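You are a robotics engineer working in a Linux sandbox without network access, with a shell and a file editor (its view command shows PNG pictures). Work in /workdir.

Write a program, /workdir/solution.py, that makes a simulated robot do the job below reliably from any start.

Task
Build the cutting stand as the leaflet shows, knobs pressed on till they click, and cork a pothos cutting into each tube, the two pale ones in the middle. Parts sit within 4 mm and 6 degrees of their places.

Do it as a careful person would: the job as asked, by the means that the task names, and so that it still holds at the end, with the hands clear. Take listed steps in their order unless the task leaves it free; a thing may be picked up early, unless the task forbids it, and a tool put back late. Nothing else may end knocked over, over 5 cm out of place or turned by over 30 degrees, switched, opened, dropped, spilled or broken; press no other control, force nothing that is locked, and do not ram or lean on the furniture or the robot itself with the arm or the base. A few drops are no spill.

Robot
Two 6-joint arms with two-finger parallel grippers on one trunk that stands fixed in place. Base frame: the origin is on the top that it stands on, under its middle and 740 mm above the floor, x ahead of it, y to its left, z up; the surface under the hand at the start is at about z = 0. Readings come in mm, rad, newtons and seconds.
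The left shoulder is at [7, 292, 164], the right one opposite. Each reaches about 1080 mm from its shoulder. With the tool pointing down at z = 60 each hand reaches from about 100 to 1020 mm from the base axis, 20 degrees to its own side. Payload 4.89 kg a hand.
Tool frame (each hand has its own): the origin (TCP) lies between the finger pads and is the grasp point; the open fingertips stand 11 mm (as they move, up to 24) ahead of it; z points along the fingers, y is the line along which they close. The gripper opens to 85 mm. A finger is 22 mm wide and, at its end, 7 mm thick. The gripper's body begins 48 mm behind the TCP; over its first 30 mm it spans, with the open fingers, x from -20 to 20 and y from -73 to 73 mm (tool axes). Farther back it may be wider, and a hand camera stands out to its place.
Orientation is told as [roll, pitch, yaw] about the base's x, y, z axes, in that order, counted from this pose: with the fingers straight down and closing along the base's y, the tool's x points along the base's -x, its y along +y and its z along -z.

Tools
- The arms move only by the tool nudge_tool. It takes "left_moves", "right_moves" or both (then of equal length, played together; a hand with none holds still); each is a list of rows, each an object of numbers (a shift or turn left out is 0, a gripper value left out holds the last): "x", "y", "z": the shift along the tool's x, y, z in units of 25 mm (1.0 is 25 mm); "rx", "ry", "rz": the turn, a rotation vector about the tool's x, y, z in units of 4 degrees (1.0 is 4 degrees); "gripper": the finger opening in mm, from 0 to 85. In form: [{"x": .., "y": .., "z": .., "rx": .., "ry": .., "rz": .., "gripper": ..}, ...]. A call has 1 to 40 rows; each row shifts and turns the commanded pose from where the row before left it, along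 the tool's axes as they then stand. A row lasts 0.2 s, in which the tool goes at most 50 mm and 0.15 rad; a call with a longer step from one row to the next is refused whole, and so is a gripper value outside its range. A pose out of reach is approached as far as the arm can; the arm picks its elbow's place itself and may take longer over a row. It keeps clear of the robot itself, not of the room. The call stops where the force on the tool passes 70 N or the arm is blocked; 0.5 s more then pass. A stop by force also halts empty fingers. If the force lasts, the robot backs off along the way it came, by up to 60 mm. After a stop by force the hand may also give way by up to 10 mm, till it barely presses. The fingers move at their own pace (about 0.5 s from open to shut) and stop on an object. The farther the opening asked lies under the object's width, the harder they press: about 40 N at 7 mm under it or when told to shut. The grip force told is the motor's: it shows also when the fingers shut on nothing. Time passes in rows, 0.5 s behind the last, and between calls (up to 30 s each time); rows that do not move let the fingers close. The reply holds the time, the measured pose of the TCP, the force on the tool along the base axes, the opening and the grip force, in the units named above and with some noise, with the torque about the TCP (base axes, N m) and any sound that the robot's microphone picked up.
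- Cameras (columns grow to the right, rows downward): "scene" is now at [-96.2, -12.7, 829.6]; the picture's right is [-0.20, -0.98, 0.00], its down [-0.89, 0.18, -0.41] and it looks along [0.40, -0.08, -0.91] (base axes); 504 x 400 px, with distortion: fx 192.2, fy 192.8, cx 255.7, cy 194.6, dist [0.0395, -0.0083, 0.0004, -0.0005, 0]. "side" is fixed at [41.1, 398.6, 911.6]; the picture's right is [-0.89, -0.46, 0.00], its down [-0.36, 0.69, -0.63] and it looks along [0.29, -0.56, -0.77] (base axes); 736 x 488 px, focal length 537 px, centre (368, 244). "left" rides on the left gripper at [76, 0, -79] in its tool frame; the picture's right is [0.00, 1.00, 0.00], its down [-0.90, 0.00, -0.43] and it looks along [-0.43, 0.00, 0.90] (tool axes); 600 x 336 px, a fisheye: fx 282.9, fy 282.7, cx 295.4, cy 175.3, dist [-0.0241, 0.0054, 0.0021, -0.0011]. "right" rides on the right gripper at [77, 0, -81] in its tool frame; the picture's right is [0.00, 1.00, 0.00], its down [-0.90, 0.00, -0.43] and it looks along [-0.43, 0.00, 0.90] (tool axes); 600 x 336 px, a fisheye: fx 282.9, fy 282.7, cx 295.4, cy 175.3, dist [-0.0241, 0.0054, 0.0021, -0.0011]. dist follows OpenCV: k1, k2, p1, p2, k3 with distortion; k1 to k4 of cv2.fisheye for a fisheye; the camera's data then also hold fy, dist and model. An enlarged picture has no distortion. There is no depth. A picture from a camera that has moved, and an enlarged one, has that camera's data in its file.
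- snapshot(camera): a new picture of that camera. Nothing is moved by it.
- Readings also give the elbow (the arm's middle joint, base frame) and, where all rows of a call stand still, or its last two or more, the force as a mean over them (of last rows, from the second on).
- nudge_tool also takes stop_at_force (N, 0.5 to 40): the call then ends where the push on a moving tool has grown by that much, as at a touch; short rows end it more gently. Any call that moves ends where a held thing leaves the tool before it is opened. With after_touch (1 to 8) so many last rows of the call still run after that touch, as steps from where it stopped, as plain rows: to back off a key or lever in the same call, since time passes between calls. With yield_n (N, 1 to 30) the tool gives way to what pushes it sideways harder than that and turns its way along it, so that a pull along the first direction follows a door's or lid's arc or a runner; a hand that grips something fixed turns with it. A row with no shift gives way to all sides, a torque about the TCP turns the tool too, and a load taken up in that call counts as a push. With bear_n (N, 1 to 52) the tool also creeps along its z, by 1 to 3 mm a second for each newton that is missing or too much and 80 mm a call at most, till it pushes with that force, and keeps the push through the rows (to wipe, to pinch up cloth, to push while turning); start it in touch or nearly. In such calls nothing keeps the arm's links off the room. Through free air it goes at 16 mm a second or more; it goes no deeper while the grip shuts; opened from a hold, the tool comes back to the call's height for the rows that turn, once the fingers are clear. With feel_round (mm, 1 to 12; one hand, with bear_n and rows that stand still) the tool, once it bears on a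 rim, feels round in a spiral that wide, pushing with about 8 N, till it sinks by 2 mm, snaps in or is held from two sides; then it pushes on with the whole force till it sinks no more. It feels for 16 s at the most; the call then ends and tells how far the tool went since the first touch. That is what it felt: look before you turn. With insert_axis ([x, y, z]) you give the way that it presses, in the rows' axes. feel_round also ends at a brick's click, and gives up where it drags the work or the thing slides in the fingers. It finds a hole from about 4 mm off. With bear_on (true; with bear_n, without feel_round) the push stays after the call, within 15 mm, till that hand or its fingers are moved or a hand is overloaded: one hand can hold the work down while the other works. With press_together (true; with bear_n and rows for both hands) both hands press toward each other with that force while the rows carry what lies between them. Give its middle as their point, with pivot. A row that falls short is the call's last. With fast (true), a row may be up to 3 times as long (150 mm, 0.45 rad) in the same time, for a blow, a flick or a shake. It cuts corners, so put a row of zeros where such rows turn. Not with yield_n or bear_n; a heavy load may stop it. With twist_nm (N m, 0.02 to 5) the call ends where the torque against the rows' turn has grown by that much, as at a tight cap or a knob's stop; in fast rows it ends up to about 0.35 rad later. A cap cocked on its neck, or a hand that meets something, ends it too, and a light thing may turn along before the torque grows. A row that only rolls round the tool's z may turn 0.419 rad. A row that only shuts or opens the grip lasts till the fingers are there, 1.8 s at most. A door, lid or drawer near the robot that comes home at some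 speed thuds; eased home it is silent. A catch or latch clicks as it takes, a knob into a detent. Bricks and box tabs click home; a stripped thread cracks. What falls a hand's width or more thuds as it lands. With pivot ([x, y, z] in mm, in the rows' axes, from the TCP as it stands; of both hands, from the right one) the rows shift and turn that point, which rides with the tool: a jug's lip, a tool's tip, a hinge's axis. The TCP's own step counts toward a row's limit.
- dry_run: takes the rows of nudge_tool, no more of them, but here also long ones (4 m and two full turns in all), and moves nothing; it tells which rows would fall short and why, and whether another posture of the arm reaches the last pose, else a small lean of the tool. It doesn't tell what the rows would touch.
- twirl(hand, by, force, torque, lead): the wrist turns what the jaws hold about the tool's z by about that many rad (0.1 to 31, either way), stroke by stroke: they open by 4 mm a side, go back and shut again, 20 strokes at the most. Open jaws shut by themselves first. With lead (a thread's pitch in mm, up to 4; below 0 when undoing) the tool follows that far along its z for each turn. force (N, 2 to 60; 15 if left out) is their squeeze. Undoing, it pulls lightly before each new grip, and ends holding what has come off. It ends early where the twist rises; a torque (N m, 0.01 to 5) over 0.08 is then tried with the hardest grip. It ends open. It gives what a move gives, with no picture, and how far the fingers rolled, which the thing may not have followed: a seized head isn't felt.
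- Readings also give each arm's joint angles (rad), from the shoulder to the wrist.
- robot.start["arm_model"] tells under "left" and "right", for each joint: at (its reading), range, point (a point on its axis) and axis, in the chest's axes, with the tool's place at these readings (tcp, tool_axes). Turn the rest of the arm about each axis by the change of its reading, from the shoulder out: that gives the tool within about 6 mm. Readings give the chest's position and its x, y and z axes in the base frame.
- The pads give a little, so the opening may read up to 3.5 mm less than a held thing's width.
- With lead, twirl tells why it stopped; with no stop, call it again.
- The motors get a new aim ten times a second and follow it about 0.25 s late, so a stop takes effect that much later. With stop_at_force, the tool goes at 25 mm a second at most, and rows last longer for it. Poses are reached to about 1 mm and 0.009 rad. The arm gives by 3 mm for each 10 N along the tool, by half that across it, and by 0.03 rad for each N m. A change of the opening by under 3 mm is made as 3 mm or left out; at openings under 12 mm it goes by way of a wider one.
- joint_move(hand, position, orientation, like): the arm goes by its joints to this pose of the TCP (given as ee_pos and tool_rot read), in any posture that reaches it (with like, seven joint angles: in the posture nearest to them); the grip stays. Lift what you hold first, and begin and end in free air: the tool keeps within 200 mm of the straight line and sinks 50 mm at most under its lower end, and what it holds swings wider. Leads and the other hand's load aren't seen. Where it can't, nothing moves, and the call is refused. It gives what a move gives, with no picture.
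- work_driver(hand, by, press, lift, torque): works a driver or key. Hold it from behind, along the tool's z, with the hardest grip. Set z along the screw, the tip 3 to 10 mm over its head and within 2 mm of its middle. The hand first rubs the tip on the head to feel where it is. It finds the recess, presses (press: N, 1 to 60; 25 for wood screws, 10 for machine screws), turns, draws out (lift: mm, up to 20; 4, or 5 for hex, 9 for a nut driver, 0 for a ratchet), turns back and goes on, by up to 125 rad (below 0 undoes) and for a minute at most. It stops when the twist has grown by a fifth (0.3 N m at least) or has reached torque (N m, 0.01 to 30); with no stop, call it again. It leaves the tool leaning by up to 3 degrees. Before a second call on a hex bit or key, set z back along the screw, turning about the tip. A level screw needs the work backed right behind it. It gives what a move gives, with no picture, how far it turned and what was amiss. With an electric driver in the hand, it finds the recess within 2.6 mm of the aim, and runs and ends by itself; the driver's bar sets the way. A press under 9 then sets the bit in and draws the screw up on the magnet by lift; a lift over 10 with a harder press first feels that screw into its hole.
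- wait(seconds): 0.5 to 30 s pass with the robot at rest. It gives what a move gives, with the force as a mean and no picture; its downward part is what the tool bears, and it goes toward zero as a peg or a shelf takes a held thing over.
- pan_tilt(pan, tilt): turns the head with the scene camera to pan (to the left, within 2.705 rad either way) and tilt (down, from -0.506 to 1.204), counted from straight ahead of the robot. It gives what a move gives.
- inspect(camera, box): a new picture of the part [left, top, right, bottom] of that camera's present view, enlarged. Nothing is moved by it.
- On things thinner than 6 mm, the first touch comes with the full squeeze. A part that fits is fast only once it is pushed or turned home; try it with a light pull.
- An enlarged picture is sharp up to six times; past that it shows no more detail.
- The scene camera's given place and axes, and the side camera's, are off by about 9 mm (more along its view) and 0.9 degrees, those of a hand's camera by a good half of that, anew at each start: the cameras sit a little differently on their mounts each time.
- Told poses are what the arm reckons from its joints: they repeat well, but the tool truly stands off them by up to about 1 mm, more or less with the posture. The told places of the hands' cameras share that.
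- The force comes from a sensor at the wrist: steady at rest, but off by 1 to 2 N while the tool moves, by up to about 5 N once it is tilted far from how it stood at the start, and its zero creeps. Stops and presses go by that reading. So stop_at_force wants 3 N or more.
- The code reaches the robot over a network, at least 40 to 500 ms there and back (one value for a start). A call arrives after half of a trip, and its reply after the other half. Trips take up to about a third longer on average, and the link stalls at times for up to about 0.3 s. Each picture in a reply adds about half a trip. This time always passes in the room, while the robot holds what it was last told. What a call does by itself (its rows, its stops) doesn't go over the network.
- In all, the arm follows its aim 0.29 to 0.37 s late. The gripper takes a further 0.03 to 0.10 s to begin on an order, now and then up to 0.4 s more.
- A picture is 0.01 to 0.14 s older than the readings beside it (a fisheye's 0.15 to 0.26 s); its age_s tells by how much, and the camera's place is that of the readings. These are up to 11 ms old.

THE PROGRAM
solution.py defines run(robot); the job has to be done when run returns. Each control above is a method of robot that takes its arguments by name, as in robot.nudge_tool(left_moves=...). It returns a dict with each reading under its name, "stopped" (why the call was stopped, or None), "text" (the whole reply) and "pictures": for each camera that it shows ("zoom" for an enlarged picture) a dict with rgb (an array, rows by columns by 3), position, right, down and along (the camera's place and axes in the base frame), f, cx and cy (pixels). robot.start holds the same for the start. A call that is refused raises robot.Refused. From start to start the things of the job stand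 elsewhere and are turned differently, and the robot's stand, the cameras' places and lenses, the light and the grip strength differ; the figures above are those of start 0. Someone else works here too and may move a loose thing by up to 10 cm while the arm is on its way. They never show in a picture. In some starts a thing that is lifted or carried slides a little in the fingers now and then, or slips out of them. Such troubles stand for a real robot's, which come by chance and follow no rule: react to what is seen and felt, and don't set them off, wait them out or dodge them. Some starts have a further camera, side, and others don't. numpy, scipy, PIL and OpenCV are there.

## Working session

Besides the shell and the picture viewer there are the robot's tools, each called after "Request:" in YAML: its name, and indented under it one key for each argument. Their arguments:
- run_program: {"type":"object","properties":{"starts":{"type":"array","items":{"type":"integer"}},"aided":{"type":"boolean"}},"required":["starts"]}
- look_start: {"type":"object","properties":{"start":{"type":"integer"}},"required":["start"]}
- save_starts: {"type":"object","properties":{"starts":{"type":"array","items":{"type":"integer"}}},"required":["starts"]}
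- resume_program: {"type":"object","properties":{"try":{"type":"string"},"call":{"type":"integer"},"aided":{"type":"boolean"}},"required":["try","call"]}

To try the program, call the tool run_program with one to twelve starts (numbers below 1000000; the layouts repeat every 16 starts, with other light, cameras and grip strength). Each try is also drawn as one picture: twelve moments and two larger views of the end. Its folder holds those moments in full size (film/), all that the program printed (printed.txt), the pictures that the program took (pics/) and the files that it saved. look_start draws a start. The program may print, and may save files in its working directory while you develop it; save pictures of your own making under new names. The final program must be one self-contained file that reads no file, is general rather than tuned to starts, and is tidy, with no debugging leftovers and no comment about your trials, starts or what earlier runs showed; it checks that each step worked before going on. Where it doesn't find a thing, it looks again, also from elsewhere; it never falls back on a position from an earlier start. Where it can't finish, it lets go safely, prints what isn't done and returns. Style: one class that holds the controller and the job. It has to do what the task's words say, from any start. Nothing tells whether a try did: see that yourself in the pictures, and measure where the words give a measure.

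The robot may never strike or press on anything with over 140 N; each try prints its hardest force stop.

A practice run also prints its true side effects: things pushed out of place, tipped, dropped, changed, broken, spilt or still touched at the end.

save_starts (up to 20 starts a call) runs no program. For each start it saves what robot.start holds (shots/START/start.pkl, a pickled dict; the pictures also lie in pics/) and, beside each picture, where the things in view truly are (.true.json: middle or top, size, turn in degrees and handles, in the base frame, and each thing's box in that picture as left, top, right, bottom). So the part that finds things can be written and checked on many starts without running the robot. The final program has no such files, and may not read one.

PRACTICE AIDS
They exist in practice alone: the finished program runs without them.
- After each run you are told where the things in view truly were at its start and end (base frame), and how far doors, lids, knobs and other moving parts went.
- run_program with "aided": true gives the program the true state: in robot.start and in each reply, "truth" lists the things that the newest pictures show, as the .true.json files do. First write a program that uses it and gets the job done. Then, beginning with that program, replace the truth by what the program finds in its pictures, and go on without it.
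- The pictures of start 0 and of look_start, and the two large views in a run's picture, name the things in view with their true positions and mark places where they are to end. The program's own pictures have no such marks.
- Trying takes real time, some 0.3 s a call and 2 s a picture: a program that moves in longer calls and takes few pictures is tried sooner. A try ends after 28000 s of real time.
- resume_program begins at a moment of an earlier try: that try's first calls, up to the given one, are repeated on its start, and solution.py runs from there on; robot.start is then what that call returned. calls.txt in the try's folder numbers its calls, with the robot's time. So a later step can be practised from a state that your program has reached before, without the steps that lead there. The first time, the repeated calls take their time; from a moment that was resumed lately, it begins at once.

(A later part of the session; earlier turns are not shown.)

```bash
cd /workdir; cat dev/p6_look.py
```

```text
    # ------------------------------------------------------------ what is where

    def add(self, sort, T, shade=None, on=None):
        thing = SimpleNamespace(name=f"{sort} {next(self.numbers)}", sort=sort, kind=KINDS[sort], shade=shade,
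                                T=None, on=None, sure=False, tries=0)
        self.things.append(thing)
        self.note(thing, T, on)
        return thing

    def note(self, thing, T, on=None):
        """Keeps where the thing is and what it sits in; what sits in it goes along. T is None while it is held."""
        for rider in self.things:
            if rider.on is thing and T is not None:
                self.note(rider, T @ np.linalg.inv(thing.T) @ rider.T, thing)
        if T is not None and on is None:
            if thing.sort == "cutting":
                T, on = pose(T[:3, 3], axes_along(T[:3, 2], Z)), self.round_stem(T)
                T[2, 3] = max(T[2, 3], HOLDER_HEIGHT * (on is self.holder))
            for stand, seat in self.seats(thing.sort):
                if T[2, 2] > 0.98 and apart(T, seat)[0] < (9 if thing.sort == "tube" else 3.5):
                    T, on = seat if thing.sort == "tube" else T, stand
        thing.T, thing.on = T, on
        if T is None:
            self.blocks[thing.name] = []
        else:
            self.blocks[thing.name] = cutting_blocks(T) if thing.sort == "cutting" else boxes(thing.kind.shape, T)

    def forget(self, thing, place):
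        """Gives the thing up as lost somewhere near this place."""
        log('  FORGET', thing.name, np.round(place))
        self.things = [known for known in self.things if known is not thing]
        self.last_seen[thing.sort] = [np.array(place), *self.last_seen[thing.sort][:2]]
        self.lost.append(thing.sort)
        del self.blocks[thing.name]

    def all_of(self, *sorts):
        return [thing for thing in self.things if thing.sort in sorts]

    def unfitted(self, sort, shade=None):
        """The known things of this sort and shade that aren't part of the stand yet."""
        return [thing for thing in self.all_of(sort) if thing.on is not self.plinth and shade in (None, thing.shade)]

    def holder_holes(self):
        return [self.holder.T @ pose((x, 0, HOLDER_HEIGHT)) for x in HOLDER_HOLES]

    def round_stem(self, T):
        """The holder or the tube in which the stem of a cutting at this pose stands, or None."""
        mouths = [(self.holder, hole) for hole in self.holder_holes()]
        mouths += [(tube, tube.T @ pose(145 * Z)) for tube in self.all_of("tube") if tube.on]
        stem = carry(T, np.outer(np.arange(-85, 5, 5), Z))
        return next((stand for stand, mouth in mouths
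                     if T[2, 2] > 0.4 and np.linalg.norm(stem - mouth[:3, 3], axis=1).min() < 14), None)

    def seats(self, sort):
        """Where a thing of this sort can sit in the plinth or the rack, as (the stand, the pose)."""
        return ([(self.plinth, self.plinth.T @ seat) for step, seat, _ in STEPS if step == sort]
                + [(self.rack, self.rack.T @ pose((x, 0, 6))) for x in RACK_HOLES if sort == "tube"])

    # ------------------------------------------------------------ looking

    def screens(self, without=(), leaves=False):
        """The blocks that hide what lies behind them."""
        return [b for name, blocks in self.blocks.items() if name not in without
                and name.split()[0] not in ("top", "unseen", "walls", "guard", "tube")
                for b in (blocks[:-1] if name.startswith("cutting") and not leaves else blocks)]

    def shoot(self, hand, without=()):
        """A picture from a hand's camera, as a view in which the robot and the known things hide what they cover."""
        picture = self.robot.inspect(camera=hand, box=ZOOM)["pictures"]["zoom"]
        hidden = []
        for side in HANDS:
            centres, radii = arm_balls(arm_rods(self.arms[side], arm_at(self.arms[side], self.joints(side)[None])[1]))
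            opening = min(self.width(side), 85)
            balls = np.vstack([pad_balls(opening), hand_balls(opening)[7 * (side == hand):]])
            hidden += [np.column_stack([centres[0], radii + 12])[:-4 if side == hand else None],
                       np.column_stack([carry(self.tool(side), balls[:, :3]), balls[:, 3] + 2])]
        view = make_view(picture, self.eye[hand], hidden)
        veil(view, self.screens(without))
        return view

    def tool_for_view(self, hand, target, distance, yaw, lean=0.0, heading=0.0):
        """The tool pose from which the camera looks at the target, leaning by that much from straight down."""
        axes = turn(Z, heading) @ turn(Y, lean) @ turn(Z, yaw - heading) @ np.column_stack([Y, X, -Z])
        return pose(np.asarray(target, float) - distance * axes[:, 2], axes) @ np.linalg.inv(self.mount[hand])

    def viewpoints(self, hand, points, distance, without):
        """Tool poses with a view of the points: the poses, the directions of view and how good each view is."""
        target, arm = points.mean(0), self.arms[hand]
        slants = [(0, 0), *itertools.product((22, 42, 60, 76), range(0, 360, 30))]
        options = np.array([(far, yaw, *slant) for far in (0, 70, 160) for yaw in range(0, 360, 45) for slant in slants])
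        poses = np.stack([self.tool_for_view(hand, target, distance + far, *rest) for far, *rest in options])
        free = self.room_at(hand, poses, np.vstack([pad_balls(85), hand_balls(85)]), self.obstacles_for(hand)) > 25
        poses, options = poses[free], options[free]
        eyes, Q = (poses @ self.mount[hand])[:, :3, 3], joints_for(arm, poses)[0]
        centres, radii = arm_balls(arm_rods(arm, arm_at(arm, Q)[1])[:4])
        screens = self.screens(without, True) + self.arm_blocks(other(hand), self.rest[other(hand)])[:7]
        seen = np.zeros(len(poses))
        if len(self.load[other(hand)]):
            screens += ball_blocks(self.tool(other(hand)), hand_balls(self.width(other(hand)))[::2], 2)
        for point in points:
            seen += (hits(point, eyes - point, screens) > 1) & (rod_gap(centres, radii, eyes, point + 0 * eyes, 10) > 0)
        return poses, unit(target - eyes), seen / len(points) - options[:, 0] / 900 - (options[:, 2] / 130) ** 2

    def look(self, hand, points, count, distance=200, without=(), views=(), axis=0 * Z):
        """Adds views of the points, from well spread places, up to count; the other hand helps where this one can't.

        The views of a thin thing with this axis are across it, and spread round it.
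        """
        views, across = list(views), np.eye(3) - np.outer(axis, axis)
        for side in (hand, other(hand)):
            if len(views) >= count or len(self.load[side]) or side != hand and len(views) > 1:
                continue
            poses, ways, merit = self.viewpoints(side, points, distance, without)
            Q, merit = joints_for(self.arms[side], poses)[0], merit - 0.7 * (ways @ axis) ** 2
            for _ in range(count + 10):
                if len(views) == count or not np.any(merit > 0):
                    break
                spreads = [90 - np.abs(angle_between(ways @ across, view.told[:3, 2] @ across) - 90) for view in views]
                spread = np.min([*spreads, np.full(len(ways), 60)], 0)
                best = np.argmax(merit + spread / 70 - 0.06 * np.abs(Q - self.joints(side)).max(1) - 9 * (merit <= 0))
                if self.travel(side, poses[best], 85, tries=12):
                    views.append(self.shoot(side, without))
                    merit[angle_between(ways, ways[best]) < 12] = 0
                else:
                    merit[np.abs(Q - Q[best]).max(1) < 0.5] = 0
        return views

    def look_at(self, hand, thing, count, views=()):
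        """Adds close views of the thing, up to count."""
        distance = 300 if np.ptp(thing.kind.balls[:, 0]) > 150 else 190
        axis = thing.T[:3, 2] * (thing.sort in ("cutting", "tube"))
        return self.look(hand, self.marks_of(thing), count, distance, [thing.name], views, axis)

    # ------------------------------------------------------------ finding

    def survey(self):
        """Looks over the whole top with both hands, sets their cameras right and notes all that they show."""
        stations = {"right": ((230, -330, 520, 30), (460, -330, 520, 0), (200, -90, 520, 40), (450, -70, 520, 0),
                              (300, -20, 400, -75), (300, -20, 380, 90)),
                    "left": ((430, 100, 520, 0), (400, 320, 520, 0), (170, 220, 520, -40), (300, 20, 400, 75),
                             (300, 20, 380, -90))}
        seen = {hand: [] for hand in HANDS}
        for hand in HANDS[::-1]:
            for x, y, distance, yaw in stations[hand]:
                if any(self.travel(hand, self.tool_for_view(hand, (x, y, 0), distance, yaw + by), 85) for by in (0, 30, -30, 90)):
                    seen[hand].append(self.shoot(hand))
                if seen["right"] and len(self.blocks["unseen"]) < 3:
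                    self.blocks["unseen"].append(block(matches(HOLDER, seen["right"])[0][1], (165, 45, 205)))
                    log('  holder first', fmt(self.blocks["unseen"][-1][0]))
        views = seen["left"] + seen["right"]
        boards = [(shape, matches(shape, views)[0][1]) for shape in (PLINTH, RAIL)]
        for hand in HANDS:
            boards = list(zip((PLINTH, RAIL), calibrate(self.eye[hand], seen[hand], boards)))
        leaflet = matches(LEAFLET, views, ((380, 680), (-300, 250)), turns=(-15, 15))[0][1]
        self.blocks["leaflet"] = leaflet_blocks(leaflet)
        score, second = matches(LEAFLET, views, ((380, 680), (leaflet[1, 3] + 420, 800)), turns=(-9, 9))[0]
        if score > 0.2:
            self.blocks["other kit"] = other_kit_blocks(second)
        self.holder, self.rack = (self.add(sort, locate(KINDS[sort].shape, views)[0][1]) for sort in ("holder", "rack"))
        self.plinth = self.add("plinth", boards[0][1])
        for _, hole in self.seats("tube")[4:]:
            self.add("tube", hole)
        for view in views:
            veil(view, self.screens())
        self.blocks["walls"] = find_walls(views, leaflet[0, 3] + 205)
        rail = self.add("rail", boards[1][1])
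        self.blocks["unseen"] = [block(pose((330, -100, 0)), (400, 570, 70)), block(self.holder.T, (160, 50, 205))]
        for hand in HANDS[::-1]:
            seen[hand] += self.look(hand, self.marks_of(self.plinth), 4, 250, [self.plinth.name, rail.name])
            own = [view for view in seen[hand] if view.eye is self.eye[hand]]
            self.note(self.plinth, calibrate(self.eye[hand], own, boards, (3, 2, 2))[0])
            if hand == "right":
                seen[hand] += self.look(hand, carry(self.holder.T, brick((-130, 0, 130), (-45, 45), [25])), 4, 340)
        views = seen["left"] + seen["right"]
        for sort in ("upright", "knob", "cutting"):
            self.discover(sort, views, TABLE, heights=[0])
        del self.blocks["unseen"][0]
        save_views(views, 'survey')
        for view in views:
            veil(view, self.screens())
        cuttings = [b for cutting in self.all_of("cutting") for b in self.blocks[cutting.name]]
        self.unseen = unseen_share(views) + (gap(CELLS[:, None], np.zeros(1), cuttings) < 50)

    def discover(self, sort, views, area, heights=(0, 28)):
        """Notes the things of this sort that the views show in the area and that aren't known yet."""
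        kind = KINDS[sort]
        if sort == "cutting":
            known = [thing.T for thing in self.all_of(sort) if thing.T is not None]
            mouths = [seat for _, seat in self.seats(sort) if self.fitted("rail", STEPS[2][1])]
            found = find_cuttings(views, area, known, self.holder_holes(), mouths)
        else:
            found = find_tubes(views, area) if sort == "tube" else locate(kind.shape, views, kind.count, heights, area=area)
        log('  discover', sort, [(round(s, 2), fmt(T)) for s, T in found[:5]])
        for share, T in found:
            shade = shade_of(T, views) if sort == "cutting" else None
            solid = self.obstacles(["unseen", *(cutting.name for cutting in self.all_of("cutting"))])
            apart_from_all = sort == "cutting" or gap(middle_of(kind.shape, T)[None, None], np.zeros(1), solid) > 2
            missing = sum(thing.shade == shade for thing in self.all_of(sort)) < (2 if shade else kind.count)
            if share > (0.25 if sort == "knob" else 0.5) and apart_from_all and missing:
                self.add(sort, T, shade).sure = share > 0.75

    def search(self, sort, enough, looks=14):
        """Looks near the last place of such a thing, and where the top was seen least, till there is enough."""
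        low = self.obstacles(["top", "unseen", *(thing.name for thing in self.all_of("cutting"))])
        need = self.unseen + 0.01 + sum(100 * np.exp(-np.linalg.norm(CELLS - place, axis=1) / 120)
                                        for place in self.last_seen[sort])
        need *= gap(CELLS[:, None] - np.outer((0, 16), Z), np.zeros(2), low) > 5
        near, views, height = KDTree(CELLS).query_ball_point(CELLS, 75), [], 190 if sort == "tube" else 75
        for _ in range(looks):
            if enough():
                break
            patch = np.array(max(near, key=lambda cells: need[cells].sum()))
            points = CELLS[patch[np.argsort(-need[patch])[:16:2]]]
            log('  search', sort, np.round(points.mean(0)))
            before, middles = self.blocks["unseen"], (points.mean(0), *self.last_seen[sort])
            self.blocks["unseen"] = before + [block(pose(middle * (1, 1, 0)), (200, 200, height)) for middle in middles]
            new = self.look(nearer_hand(points[0]), points + (height - 75) * Z / 3, 3 + (sort == "tube"), 225 + height)
            self.blocks["unseen"] = before
            need *= unseen_share(new)
            need[patch] *= 0.1
            views = views[-9:] + new
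            if new:
                self.discover(sort, views, around(points.mean(0), 200))
        return enough()

    def recover(self):
        """Looks for the things that were given up as lost."""
        while self.lost:
            sort = self.lost.pop()
            self.search(sort, lambda: len(self.all_of(sort)) == KINDS[sort].count, 6)

    def marks_of(self, thing):
        """Points of the thing that a view should show."""
        if thing.sort == "cutting":
            return carry(thing.T, np.outer((-70, -35, 4, 8, 12), Z))
        corners = np.vstack(thing.kind.shape.solids)
        return carry(thing.T, np.linspace(corners.min(0), corners.max(0), 7)[1:-1])

    def refit(self, thing, views):
        """The thing's pose by these views, and how well they agree with it; after a poor fit it is sought close by."""
        shape, place = thing.kind.shape, thing.T[:3, 3]
        others = [known.T for known in self.all_of(thing.sort) if known is not thing and known.T is not None]
        if thing.sort == "knob":
            return fit_knob(thing.T, views)
        if thing.sort == "tube":
            T, share = fit_tube(thing.T, views)
            return tube_at_rest(T), share
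        if thing.sort == "cutting":
            T, share = fit_cutting(thing.T, views, firmness=2.0)
            found = [fit_corked(pose(place), views)[::-1]] if thing.on and thing.T[2, 2] > 0.97 else []
            if thing.on is self.holder:
                found.append(fit_standing(min(self.holder_holes(), key=lambda hole: apart(hole, thing.T)[0]), views)[::-1])
            if max([(share, T), *found], key=lambda match: match[0])[0] < 0.7:
                found += find_cuttings(views, around(place, 60), others)
        else:
            T, share = fit_part(shape, thing.T, views)
            turns = None if shape is UPRIGHT else yaw_of(thing.T) + np.array([-80, 80])
            found = locate(shape, views, 2, area=around(place, 120), turns=turns) if share < 0.85 else []
            found = [(score - 0.1, F) for score, F in found if all(len(distinct(shape, [(1, F), (1, O)])) > 1 for O in others)]
        return max([(share, T), *found], key=lambda match: match[0])[::-1]

    def examine(self, hand, thing):
        """Looks closely at the thing, unless that was just done, and notes where it is. Returns whether it is there."""
        if thing is self.examined:
            return True
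        self.examined = thing
        if thing.on is self.rack:
            self.follow(hand, thing.on)
            return True
        views = self.look_at(hand, thing, 2 if thing.sort in ("upright", "rail") else 3)
        if len(views) < 2:
            return True
        T, share = self.refit(thing, views)
        log('  examine', thing.name, fmt(T), round(share, 2), np.round(apart(T, thing.T), 1))
        if share < (0.35 if thing.sort == "knob" else 0.45):
            self.forget(thing, thing.T[:3, 3])
            if thing.on is self.holder:
                self.follow(hand, self.holder)
            self.discover(thing.sort, views, around(T[:3, 3], 120))
            return False
        self.note(thing, T)
        thing.shade, thing.sure = thing.shade and shade_of(T, views), True
        if thing.sort == "cutting" and len(self.all_of("knob")) < 2:
            self.discover("knob", views, around(T[:3, 3], 80))
        if thing.sort == "knob" and abs(T[2, 2]) < 0.5:
            views = self.look(hand, self.marks_of(thing), 3, 170, [thing.name], axis=np.cross(Z, T[:3, 2])) + views
            self.note(thing, fit_knob(T, views)[0])
        if thing.sort == "tube" and T[2, 2] < 0.9:
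            self.tell_ends(hand, thing)
        return True

    def tell_ends(self, hand, tube):
        """Looks closely at both ends of a fallen tube, to note which is its bottom."""
        def rounded(T):
            views = self.look(hand, carry(T, np.outer((-5, 0, 10), Z)), 1, 170, [tube.name], axis=2 * T[:3, 2])
            save_views(views, f'end{self.robot.n}'); log('  END', self.robot.n, np.round(T[:3].ravel(), 4).tolist())
            return sum(roundness(T, view) for view in views)

        self.note(tube, max((tube.T, other_way_up(tube.T, 145)), key=rounded))

    def follow(self, hand, stand):
        """Looks whether the plinth, the rack or the holder is where it was, and finds it anew if it isn't."""
        views = self.look_at(hand, stand, 2)
        T, share = self.refit(stand, views) if views else (stand.T, 1)
        log('  follow', stand.name, fmt(T), round(share, 2), np.round(apart(T, stand.T), 1))
        if share < 0.5:
            without = [thing.name for thing in self.things if stand is thing or stand is thing.on]
            T, share = self.refit(stand, views + self.look(hand, self.marks_of(stand), 3, 480, without))
            log('  found', stand.name, fmt(T), round(share, 2), np.round(apart(T, stand.T), 1))
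        self.note(stand, T)
```

```bash
cd /workdir; cat dev/p3_parts.py; cat dev/p5_motion.py
```

```text
# ---------------------------------------------------------------- the parts

def stencil(solids, z, bores=()):
    """Points (x, y, z, weight) that count for the solids' plan, and against a band round it and the bores in it."""
    low = np.vstack(solids).min(0)[:2] - 12
    size = np.ceil(np.vstack(solids).max(0)[:2] + 12 - low).astype(int)
    plan = np.zeros(size[::-1], np.uint8)
    for solid in solids:
        cv2.fillConvexPoly(plan, cv2.convexHull(np.round(solid[:, :2] - low).astype(np.int32)), 1)
    for x, diameter in bores:
        cv2.circle(plan, tuple(np.round((x, 0) - low).astype(int)), int(diameter / 2), 0, -1)
    inside = np.exp(-ndimage.distance_transform_edt(plan) / 15) * plan
    outside = (ndimage.distance_transform_edt(1 - plan) < 10) * (1 - plan)
    weight = (inside / inside.sum() - outside / outside.sum())
    rows, columns = np.nonzero(weight)
    return np.column_stack([columns + low[0], rows + low[1], z + 0 * rows, weight[rows, columns]])


def board(colour, length, width, heights, bores, slots=()):
    """A level board with holes in a row. Its x runs along it; z = 0 is the top that it stands on."""
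    solids, top = [brick((-length / 2, length / 2), (-width / 2, width / 2), heights)], heights[1]
    edges = [oblong(0, 0, length, width, top)] + [bore(x, 0, diameter, top) for x, diameter in bores]
    edges += [oblong(x, 0, 12.4, 26.4, top, hole=True) for x in slots]
    return SimpleNamespace(tint=colour, solids=solids, edges=np.vstack(edges),
                           rests=[SimpleNamespace(pose=np.eye(4), period=180, probe=stencil(solids, top, bores))])


def loose(colour, solids, rests):
    """A small part, with the ways it can lie: (turn, height of its origin, degrees after which it looks the same)."""
    ways = []
    for axes, height, period in rests:
        T = pose(height * Z, axes)
        lying = [carry(T, solid) for solid in solids]
        ways.append(SimpleNamespace(pose=T, period=period, probe=stencil(lying, 0.7 * np.vstack(lying)[:, 2].max())))
    return SimpleNamespace(tint=colour, solids=solids, rests=ways)


def boxes(shape, T):
    """The shape's solids as obstacles."""
    blocks = []
    for solid in shape.solids:
        half = np.ptp(solid, axis=0) / 2
        rounding = 0.7 * half.min() * (len(solid) > 8)
        blocks.append(block(T @ pose(solid.min(0) + half), half - rounding, rounding))
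    return blocks


SOCKETS = (-99.0, -33.0, 33.0, 99.0)
POSTS = (-155.0, 155.0)
RACK_HOLES = (-84.0, -28.0, 28.0, 84.0)
HOLDER_HOLES, HOLDER_HEIGHT = (-108.0, -36.0, 36.0, 108.0), 102

PLINTH = board("walnut", 360, 90, (0, 28), [(x, 26.3) for x in SOCKETS], POSTS)
RAIL = board("walnut", 350, 46, (0, 15), [(x, 26.8) for x in SOCKETS] + [(x, 11.1) for x in POSTS])
RACK = loose("pine", [brick((-115, 115), (-35, 35), (0, 42))], [(np.eye(3), 0, 180)])
HOLDER = loose("pine", [brick((-150, 150), (-22, 22), (90, 102)), brick((-150, 150), (-35, 35), (0, 8)),
                        brick((-150, -138), (-22, 22), (8, 90)), brick((138, 150), (-22, 22), (8, 90))],
               [(np.eye(3), 0, 180)])

# An upright's origin is the middle of the shoulder round its tenon; z runs to the pin.
UPRIGHT = loose("beech", [brick((-9, 9), (-18, 18), (0, 85)), brick((-5.8, 5.8), (-12.8, 12.8), (-16, 0)),
                          lathe((85, 5), (107, 5), (111, 3.5))],
                [(turn(Y, 90), 9, 360), (turn(X, 90), 18, 360)])
# A knob's origin is the mouth of its bore.
KNOB = loose("brass", [lathe((0, 10), (14, 11.4), (23, 10))], [(np.eye(3), 0, 1)])
TUBE = SimpleNamespace(tint="glaze", solids=[lathe((0, 6.5), (2, 10.5), (7, 12.5), (145, 12.5))])
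SQUARE_END = SimpleNamespace(solids=[lathe((0, 12.5), (145, 12.5))])
# A cutting's origin is the underside of its cork's head; z runs to the leaves.
CORK = SimpleNamespace(tint="cork", solids=[lathe((0, 13.5), (15.5, 13.5)), lathe((0, 9.2), (-7.5, 9.2), (-13.5, 7.5))])
HEAD = SimpleNamespace(tint="cork", solids=CORK.solids[:1])

# The leaflet leans back on its stand. Its origin is the middle of the sheet's foot; x runs level to the back.
LEAFLET_SLOPE = np.array([np.sin(np.radians(30)), 0, np.cos(np.radians(30))])
LEAFLET = SimpleNamespace(tint="paper", rests=[SimpleNamespace(pose=np.eye(4), period=360, probe=np.array(
    [(x, y, 0, np.sign(x) / 280) for x in (-8, -4, 4, 8) for y in range(-207, 210, 6)]
    + [(*(z / LEAFLET_SLOPE[2] * LEAFLET_SLOPE + x * X + s * (210 - y) * Y), np.sign(y) / 60)
       for z in (20, 50, 80) for x in range(-6, 7, 3) for s in (-1, 1) for y in (-8, 5)]))])


def leaflet_blocks(T):
    sheet = pose(153 * LEAFLET_SLOPE - 3 * X, axes_along(LEAFLET_SLOPE))
    return [block(T @ sheet, (1, 210, 153), 4), block(T @ pose((170, 0, 132)), (20, 60, 132)),
            block(T @ pose(95 * X), (95, 210, 4))]


def other_kit_blocks(T):
    """A second leaflet, and the parts of its kit, which lie before it and to its left."""
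    return leaflet_blocks(T) + [block(T @ pose((-165, 150, 0)), (170, 330, 22)), block(T @ pose((-150, 300, 0)), (150, 200, 130))]


def grasp_set(width, rolls, tilt, point, past, cost, far_camera=0.0, spares=(11, 4.5)):
    """Ways to take a part across this width, each from all the rolls about the part's z.

    The tool leans by tilt from the part's -z and its fingertips end so far past the point. Having the camera on
    the part's upper side costs far_camera, and opening the fingers by little costs something too.
    """
    toward, ways = turn(Y, -tilt) @ -Z, []
    for side, spare in itertools.product((1, -1), spares):
        G = pose(point + (past - fingertip(width)) * toward, np.column_stack([np.cross(side * Y, toward), side * Y, toward]))
        ways.append(SimpleNamespace(poses=np.stack([flat_pose(0, 0, 0, roll) @ G for roll in rolls]), width=width,
                                    opening=width + 2 * spare, cost=cost + far_camera * (side < 0) + 0.3 * (spare < 8),
                                    seats=True))
    return ways


def for_moving(ways):
    """The same ways, marked as serving only to lay the part elsewhere."""
    return [SimpleNamespace(**{**vars(way), "seats": False}) for way in ways]


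def round_grasps(width, top):
    """Ways to take the last 18 mm of a round part."""
    options = ((0, 13, 0), (20, 9.5, 0.2), (40, 7.5, 0.5), (60, 7, 0.8), (75, 8, 0.9), (90, 9.5, 1))
    return [way for tilt, past, cost in options for way in grasp_set(width, ALL_ROUND, tilt, (top - 5) * Z, past, cost, 0.2)]


def end_grasps(length):
    """Ways to take a short round part by its two ends."""
    ways = grasp_set(length, [0], 0, 0 * Z, 7, 1.3)
    for way in ways:
        way.poses = np.stack([pose(length / 2 * Z, turn(Z, roll) @ turn(X, 90)) @ way.poses[0] for roll in ALL_ROUND])
    return for_moving(ways)


def pushes(opening):
    """The way in which nearly shut fingers come down behind the origin, to push it along x; each pose has its cost."""
    slants, poses, costs = [(0, 0), *itertools.product((20, 38, 55), range(0, 360, 90))], [], []
    for (lean, heading), yaw, back, under in itertools.product(slants, range(0, 360, 90), (16, 22, 29, 38, 52), (8.5, 3)):
        T = pose(-back * X, turn(Z, heading) @ turn(Y, lean) @ turn(Z, yaw) @ FINGERS_DOWN) @ pose(-fingertip(opening) * Z)
        poses.append(shifted(T, -(under + lowest(T[None], pad_balls(opening))) * Z))
        costs.append(back / 50 + 0.3 * (under < 5))
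    return SimpleNamespace(poses=np.stack(poses), cost=np.array(costs), width=opening, opening=opening)


def filling(solids):
    """Balls that fill the solids."""
    balls = []
    for solid in solids:
        low, high = solid.min(0), solid.max(0)
        radius = (high - low).min() / 2
        rows = [np.linspace(a + radius, b - radius, int(np.ceil((b - a) / radius / 2 - 0.01))) for a, b in zip(low, high)]
        balls += [(*centre, radius) for centre in itertools.product(*rows)]
    return np.array(balls)


def cutting_blocks(T):
    """Cork, plug, stem, stalks and leaves; a cutting that lies has its widest leaves spread level."""
    rods = ((6, 9.5, 13.5), (-6, -4, 9.2), (-86, -13, 2.5), (16, 40, 5), (60, 73, 23 + 9 * ramp(T[2, 2], 0.3, 0.6)))
    return [rod(carry(T, a * Z), carry(T, b * Z), radius) for a, b, radius in rods]


def kind(shape, count=1, grasps=(), rolls=(0, 180), entry=0, closing=(), balls=None, rests=None):
    """A sort of thing: how many there are, how it is taken, and by which turns about its z it looks the same.

    entry is how deep it goes into its seat; the fingers close on it in steps, so far under its width.
    """
    return SimpleNamespace(shape=shape, count=count, grasps=grasps, entry=entry, closing=closing,
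                           rolls=np.stack([flat_pose(0, 0, 0, roll) for roll in rolls]),
                           rests=rests or [rest.pose for rest in shape.rests],
                           balls=filling(shape.solids) if balls is None else np.array(balls, float))


ALL_ROUND = range(0, 360, 15)
UPRIGHT_GRASPS = [
    way for tilt, cost in ((50, 0.2), (60, 0), (72, 0), (90, 0.1)) for height, extra in ((52, 0), (66, 0.1))
    for width, rolls, half in ((36, (0, 180), 9), (18, (90, 270), 14))
    for way in grasp_set(width, rolls, tilt, height * Z, half - 2.5 - 11 * np.cos(np.radians(tilt)), cost + extra, 0.6)]
UPRIGHT_GRASPS += for_moving([
    way for tilt in (70, 90, 110) for width, rolls, height, half in (
        (36, (0, 180), 14, 9), (18, (90, 270), 14, 14), (25.6, (0, 180), -11, 9), (10, ALL_ROUND, 100, 9))
    for way in grasp_set(width, rolls, tilt, height * Z, half - 2.5 - 11 * abs(np.cos(np.radians(tilt))),
                         0.8 + 0.3 * (half < 10))])
TUBE_GRASPS = round_grasps(25, 145) + for_moving([
    way for tilt, past in ((65, 5), (90, 9), (115, 5)) for height in (16, 55, 95)
    for way in grasp_set(25, ALL_ROUND, tilt, height * Z, past, 1.3)])
RAIL_GRASPS = [
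    way for tilt in (0, 15, 30) for x in (0, -16, 16, -66, 66)
    for way in grasp_set(46, (0, 180), tilt, (x, 0, 2.5 + 11 * np.sin(np.radians(tilt))), 0, tilt / 60 + abs(x) / 80)]
HOLDER_GRASPS = [
    way for tilt in (0, 25) for x in (0, -72, 72, -132, 132)
    for way in grasp_set(44, (0, 180), tilt, (x, 0, 88 + 11 * np.sin(np.radians(tilt))), 0, tilt / 60 + abs(x) / 200)]
KNOB_GRASPS = round_grasps(24, 24) + end_grasps(23) + [
    way for tilt, height, past, cost in ((60, 16, 5, 1.1), (45, 16, 3.5, 1.2), (135, 7, 3.5, 1.5))
    for way in grasp_set(24, ALL_ROUND, tilt, height * Z, past, cost)]
CUTTING_GRASPS = [
    way for tilt, cost in ((55, 0.5), (62, 0.1), (68, 0), (78, 0), (90, 0.1), (105, 0.6), (120, 0.7), (135, 0.8), (150, 0.9))
    for past, shallow in ((10.5, 0), (8, 0.1), (4.5, 0.8))
    for way in grasp_set(27, ALL_ROUND, tilt, 8 * Z, past, cost + shallow, 0.5)]
# Where a cork's head rests on a board, the fingers take it higher up.
CUTTING_GRASPS += [way for tilt, height, past, cost in ((90, 12.7, 9, 0.5), (80, 14, 8, 0.7), (68, 14.5, 6.5, 0.9))
                   for way in grasp_set(27, ALL_ROUND, tilt, height * Z, past, cost, 0.3)]
PUSHES = pushes(3)
COLUMN = np.array([(0, 0, 0, 22), (0, 0, 45, 40), (0, 0, 90, 65), (0, 0, 170, 60)], float)  # a hand from above, at any turn
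CUTTING_BALLS = [(0, 0, 7.5, 13.5), (0, 0, -6, 9), (0, 0, 26, 6), (0, 0, 48, 16), (0, 0, 68, 23),
                 *((0, 0, z, 2.5) for z in range(-86, -15, 7))]

KINDS = {
    "plinth": kind(PLINTH), "rack": kind(RACK),
    "holder": kind(HOLDER, 1, HOLDER_GRASPS, closing=[5], balls=[
        (x, y, z, 5) for x in range(-145, 146, 29) for y, z in ((-30, 5), (30, 5), (-17, 97), (17, 97))]
        + [(x, y, z, 5) for x in (-145, 145) for y in (-17, 0, 17) for z in (5, 30, 60)]),
    "upright": kind(UPRIGHT, 2, UPRIGHT_GRASPS, entry=16, closing=[8]),
    "rail": kind(RAIL, 1, RAIL_GRASPS, entry=26, closing=[8]),
    "knob": kind(KNOB, 2, KNOB_GRASPS, ALL_ROUND, entry=11, closing=[8], rests=[np.eye(4), pose(12 * Z, turn(Y, 90))]),
    "tube": kind(TUBE, 4, TUBE_GRASPS, ALL_ROUND, entry=118, closing=[5], rests=[pose(12.5 * Z, turn(Y, 90))]),
    # A cork is soft: the fingers stop at the first step at which they feel it.
    "cutting": kind(CORK, 4, CUTTING_GRASPS, ALL_ROUND, entry=88, closing=[-6, -3, 0.2, 3.5], balls=CUTTING_BALLS,
                    rests=[pose(17 * Z, turn(Y, 83)), pose(48 * Z, turn(Y, 112))]),
}

# The leaflet's steps: the sort of part, its seat on the plinth and, of a cutting, its shade.
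STEPS = ([("upright", pose((x, 0, 28)), None) for x in POSTS[::-1]] + [("rail", pose(113 * Z), None)]
         + [("knob", pose((x, 0, 128)), None) for x in POSTS] + [("tube", pose((x, 0, 10)), None) for x in SOCKETS]
         + [("cutting", pose((x, 0, 155)), shade) for x, shade in zip(SOCKETS[::-1], ("dark", "pale", "pale", "dark"))])


# ---------------------------------------------------------------- the robot at work

APPROACH, HOVER = 50, 14

# An arm at rest is folded on its own side, or swung inward where its shoulder's housing would be in the way.
FOLDED = {hand: np.array([swing, -0.45, 1.25, 0.8, np.pi / 2, 0]) for hand, swing in zip(HANDS, (-0.5, 0.3))}
SWUNG_IN = np.array([1.1, -0.1, 1.0, 2.1, np.pi / 2, 0])


class CuttingStand:
    """The controller of both arms, and the job."""

    def __init__(self, robot):
        self.robot, self.state = robot, robot.start
        self.arms = {hand: make_arm(hand, robot.start) for hand in HANDS}
        self.aim = {hand: self.tool(hand) for hand in HANDS}
        self.opening = {hand: 85.0 for hand in HANDS}
        self.load = {hand: np.zeros((0, 4)) for hand in HANDS}
        self.mount = {hand: np.linalg.inv(self.tool(hand)) @ told_camera(robot.start["pictures"][hand]) for hand in HANDS}
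        self.eye = {hand: SimpleNamespace(fix=np.eye(4), cast=None) for hand in HANDS}
        self.blocks = {"trunk": trunk_blocks(self.arms.values()), "guard": guard_blocks(self.arms.values()),
                       "top": [block(pose(-500 * Z), (3000, 3000, 500))], "walls": wall_blocks(),
                       "unseen": [block(pose((510, 0, 0)), (220, 900, 200)), block(pose((680, 0, 0)), (70, 900, 268))]}
        self.rest = dict(FOLDED)
        self.random = np.random.default_rng(0)
        self.things, self.numbers, self.unseen = [], itertools.count(), np.ones(len(CELLS))
        self.last_seen, self.lost = {sort: [] for sort in KINDS}, []
        self.plinth = self.holder = self.rack = self.examined = None
        self.failures, self.bumps, self.clicks, self.holder_shift = [], {hand: [] for hand in HANDS}, 0, np.zeros(3)

    # ------------------------------------------------------------ moving

    def tool(self, hand):
        axes = Rotation.from_euler("xyz", self.state[hand + "_tool_rot"]).as_matrix() @ FINGERS_DOWN
        return pose(self.state[hand + "_ee_pos"], axes)

    def width(self, hand):
        return self.state[hand + "_grip_width"]

    def joints(self, hand):
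        return joints_for(self.arms[hand], self.aim[hand][None])[0][0]

    def squeezes(self, hand):
        return self.state[hand + "_finger_force"] > 0.6

    def holds(self, hand):
        """Whether the fingers press on something; they are given a moment to settle before the answer is no."""
        if not self.squeezes(hand):
            self.settle(hand)
        return self.squeezes(hand)

    def send(self, hand, poses, opening=None, **options):
        """Plays tool poses, one a row. Returns why the robot stopped early, or None."""
        stopped = None
        while len(poses) and not stopped:
            poses = in_rows([self.aim[hand], *poses])
            now, poses = poses[:40], poses[40:]
            rows = [row_between(A, B) for A, B in zip([self.aim[hand], *now], now)]
            if opening is not None:
                rows[0]["gripper"] = self.opening[hand] = float(opening)
            self.state = self.robot.nudge_tool(**{hand + "_moves": rows}, **options)
            tool, stopped, opening = self.tool(hand), self.state["stopped"], None
            self.clicks += "heard:" in self.state["text"] and "snap" in self.state["text"]
            off, twist = apart(now[-1], tool)
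            if not stopped and off > 2.5 and "out of reach" in self.state["text"]:
                stopped = "out of reach"
                self.bumps[hand].append(joints_for(self.arms[hand], now[-1:])[0][0])
            self.aim[hand] = tool if stopped or off > 2.5 or twist > 1.2 else now[-1].copy()
            if stopped and "left the tool" in stopped and self.squeezes(hand):
                passed = np.argmin([sum(apart(T, tool)) for T in now])
                poses, stopped = np.concatenate([now[max(passed, 1):], poses]), None
        return stopped

    def slide(self, hand, goal, speed=150, **options):
        """Moves the tool on a straight line, at this speed in mm a second."""
        way, twist = apart(self.aim[hand], goal)
        rows = int(np.ceil(max(way / (0.2 * speed), twist / 7, 1)))
        return self.send(hand, between(self.aim[hand], goal, np.arange(1, rows + 1) / rows), **options)

    def grip(self, hand, opening):
        self.send(hand, [self.aim[hand]], opening)

    def settle(self, hand):
        self.send(hand, [self.aim[hand]] * 2)

    def obstacles(self, without=()):
        return [b for name, blocks in self.blocks.items() if name not in without for b in blocks]

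    def obstacles_for(self, hand, without=()):
        """What a hand has to keep clear of while the other arm is at rest."""
        return self.obstacles(without) + self.arm_blocks(other(hand), self.rest[other(hand)])

    def arm_blocks(self, hand, Q):
        T, joints = arm_at(self.arms[hand], Q[None])
        blocks = [rod(a[0], b[0], radius + 20) for a, b, radius, _ in arm_rods(self.arms[hand], joints)]
        blocks += ball_blocks(T[0], self.load[hand][::len(self.load[hand]) // 12 + 1], 25)
        return blocks + [block(T[0] @ pose((20, 0, -65)), (70, 65, 85), 25)]

    def clearance(self, hand, Q, balls, blocks):
        """How far the arm and the balls on its tool stay from the blocks and the arm, for each row of joint angles."""
        T, joints = arm_at(self.arms[hand], Q)
        rods = arm_rods(self.arms[hand], joints)
        (centres, radii), at = arm_balls(rods), placed_balls(T, balls)
        upper, wrist = rods[0][3] + rods[1][3], rods[-1][3]
        least = np.minimum(gap(at, balls[:, 3], blocks), gap(centres[:, upper:], radii[upper:] + 8, blocks))
        foreign = [b for b in blocks if not any(b is own for own in self.blocks["trunk"] + self.blocks["guard"])]
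        for shoulder in ((centres[:, :upper], radii[:upper] + 8), keel_balls(self.arms[hand], joints)):
            least = np.minimum(least, 5 * gap(*shoulder, foreign))
        least = np.minimum(least, rod_gap(at, balls[:, 3], *rods[3][:3]) - 3)
        for a, b, radius, _ in rods[:2]:
            least = np.minimum(least, rod_gap(at, balls[:, 3], a, b, radius + 23))
            least = np.minimum(least, rod_gap(centres[:, -wrist:], radii[-wrist:], a, b, radius + 33))
        for bump in self.bumps[hand]:
            least = np.minimum(least, 10 * joint_span(Q, bump) - 50)
        return least

    def room_at(self, hand, T, balls, blocks):
        """The clearance at each of the tool poses; far below zero where a pose is out of reach."""
        Q, reached = joints_for(self.arms[hand], T)
        room = np.full(len(T), -1e3)
        if reached.any():
            room[reached] = self.clearance(hand, Q[reached], balls, blocks)
        return room

    def route(self, hand, goal, opening, tries, care=1.0):
        """Joint angles, closely spaced, along a free way to the goal pose; None if no way is found.

        Away from its ends, the way keeps more and more clear of all that is known, and high over what isn't.
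        """
        arm, ends = self.arms[hand], np.stack([self.aim[hand], goal])
        (first, last), (_, reached) = joints_for(arm, ends)
        balls = np.vstack([pad_balls(opening), hand_balls(opening), self.load[hand]])
        blocks = self.obstacles() + self.arm_blocks(other(hand), self.joints(other(hand)))
        rooms, heights = self.clearance(hand, np.stack([first, last]), balls, blocks), lowest(ends, balls)

        def free_part(a, b):
            Q = np.linspace(a, b, int(joint_span(a, b)) + 2)
            T = arm_at(arm, Q)[0]
            off = np.linalg.norm(T[:, None, :3, 3] - ends[:, :3, 3], axis=2)
            free = self.clearance(hand, Q, balls, blocks) >= np.minimum(25 * care, (rooms + 0.1 * care * off).min(1)) - 1.5
            free &= lowest(T, balls) >= care * np.minimum(140, (heights + 0.25 * off).min(1) - 15)
            free &= np.abs(joints_for(arm, T)[0] - Q).max(1) < 0.01
            return Q[:np.argmin([*free, False])]

        def waypoint(turns, corner):
            """Above the ends at first; then near the corner, or on the way from it to a posture with the hand high."""
            T = arm_at(arm, corner[None])[0]
            by = (60, 140, 260)[turns] * Z if turns < 3 else self.random.uniform((-120, -120, -20), (120, 120, 160))
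            (near,), (fine,) = joints_for(arm, shifted(T, by))
            high = self.random.uniform((-0.6, -0.4, 0.9, 0.8, 1.2, -2), (1.2, 0.5, 2.0, 2.2, 1.9, 2))
            return near if fine and (turns < 3 or turns % 2) else corner + (high - corner) * self.random.uniform(0.2, 1, 6)

        return connect(first, last, free_part, waypoint, tries) if reached and rooms[1] > -3 else None

    def travel(self, hand, goal, opening=None, alone=True, tries=120):
        """Takes the tool round everything known to the goal pose. Returns whether it got there."""
        if alone:
            self.park(other(hand))
        if opening is not None and opening < self.width(hand) - 5:
            self.grip(hand, opening)
        widest = min(max(opening or 0, self.width(hand)), 85)
        Q = self.route(hand, goal, widest, tries)
        if Q is None and tries > 50:
            Q = self.route(hand, goal, widest, tries, care=0.35)
        if Q is None:
            return False
        T = arm_at(self.arms[hand], Q)[0]
        spins = Rotation.from_matrix(T[:-1, :3, :3].transpose(0, 2, 1) @ T[1:, :3, :3]).magnitude()
        steps = np.maximum(np.linalg.norm(np.diff(T[:, :3, 3], axis=0), axis=1) / 45, spins / 0.135)
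        gone = np.r_[0, np.cumsum(np.maximum(steps, np.abs(np.diff(Q, axis=0)).max(1) / 0.2) + 1e-9)]
        rows = np.arange(int(np.ceil(gone[-1])) + 2)
        pace = np.minimum(1, np.minimum(rows + 1, len(rows) - rows) / 3)
        marks = np.cumsum(pace) / pace.sum() * gone[-1]
        poses = arm_at(self.arms[hand], np.column_stack([np.interp(marks, gone, q) for q in Q.T]))[0]
        poses[-1] = goal
        stopped = self.send(hand, [*poses, goal], opening)
        if stopped and "left the tool" not in stopped:
            log('  BUMP', hand, stopped)
            self.bumps[hand].append(self.joints(hand))
            gone = joint_span(Q, self.joints(hand)).argmin()
            self.send(hand, T[max(gone - 12, 0):gone][::-2])
        off, twist = apart(goal, self.tool(hand))
        return not stopped and off < 4 and twist < 2

    def rests_for(self, place):
        """The postures of rest that may leave room at this place, the likelier first."""
        hand = nearer_hand(place)
        away = gap(place[None, None], np.array([200]), self.arm_blocks(hand, FOLDED[hand])[:1])[0] + 200
        rests = [dict(FOLDED), {**FOLDED, hand: SWUNG_IN}]
        return rests[::-1] if away < 60 else rests[:1 + (away < 200)]

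    def park(self, hand):
        """Takes the arm to its posture of rest, if it isn't there yet."""
        rest = arm_at(self.arms[hand], self.rest[hand][None])[0][0]
        return apart(rest, self.aim[hand])[0] < 5 or self.travel(hand, rest, alone=False)
```

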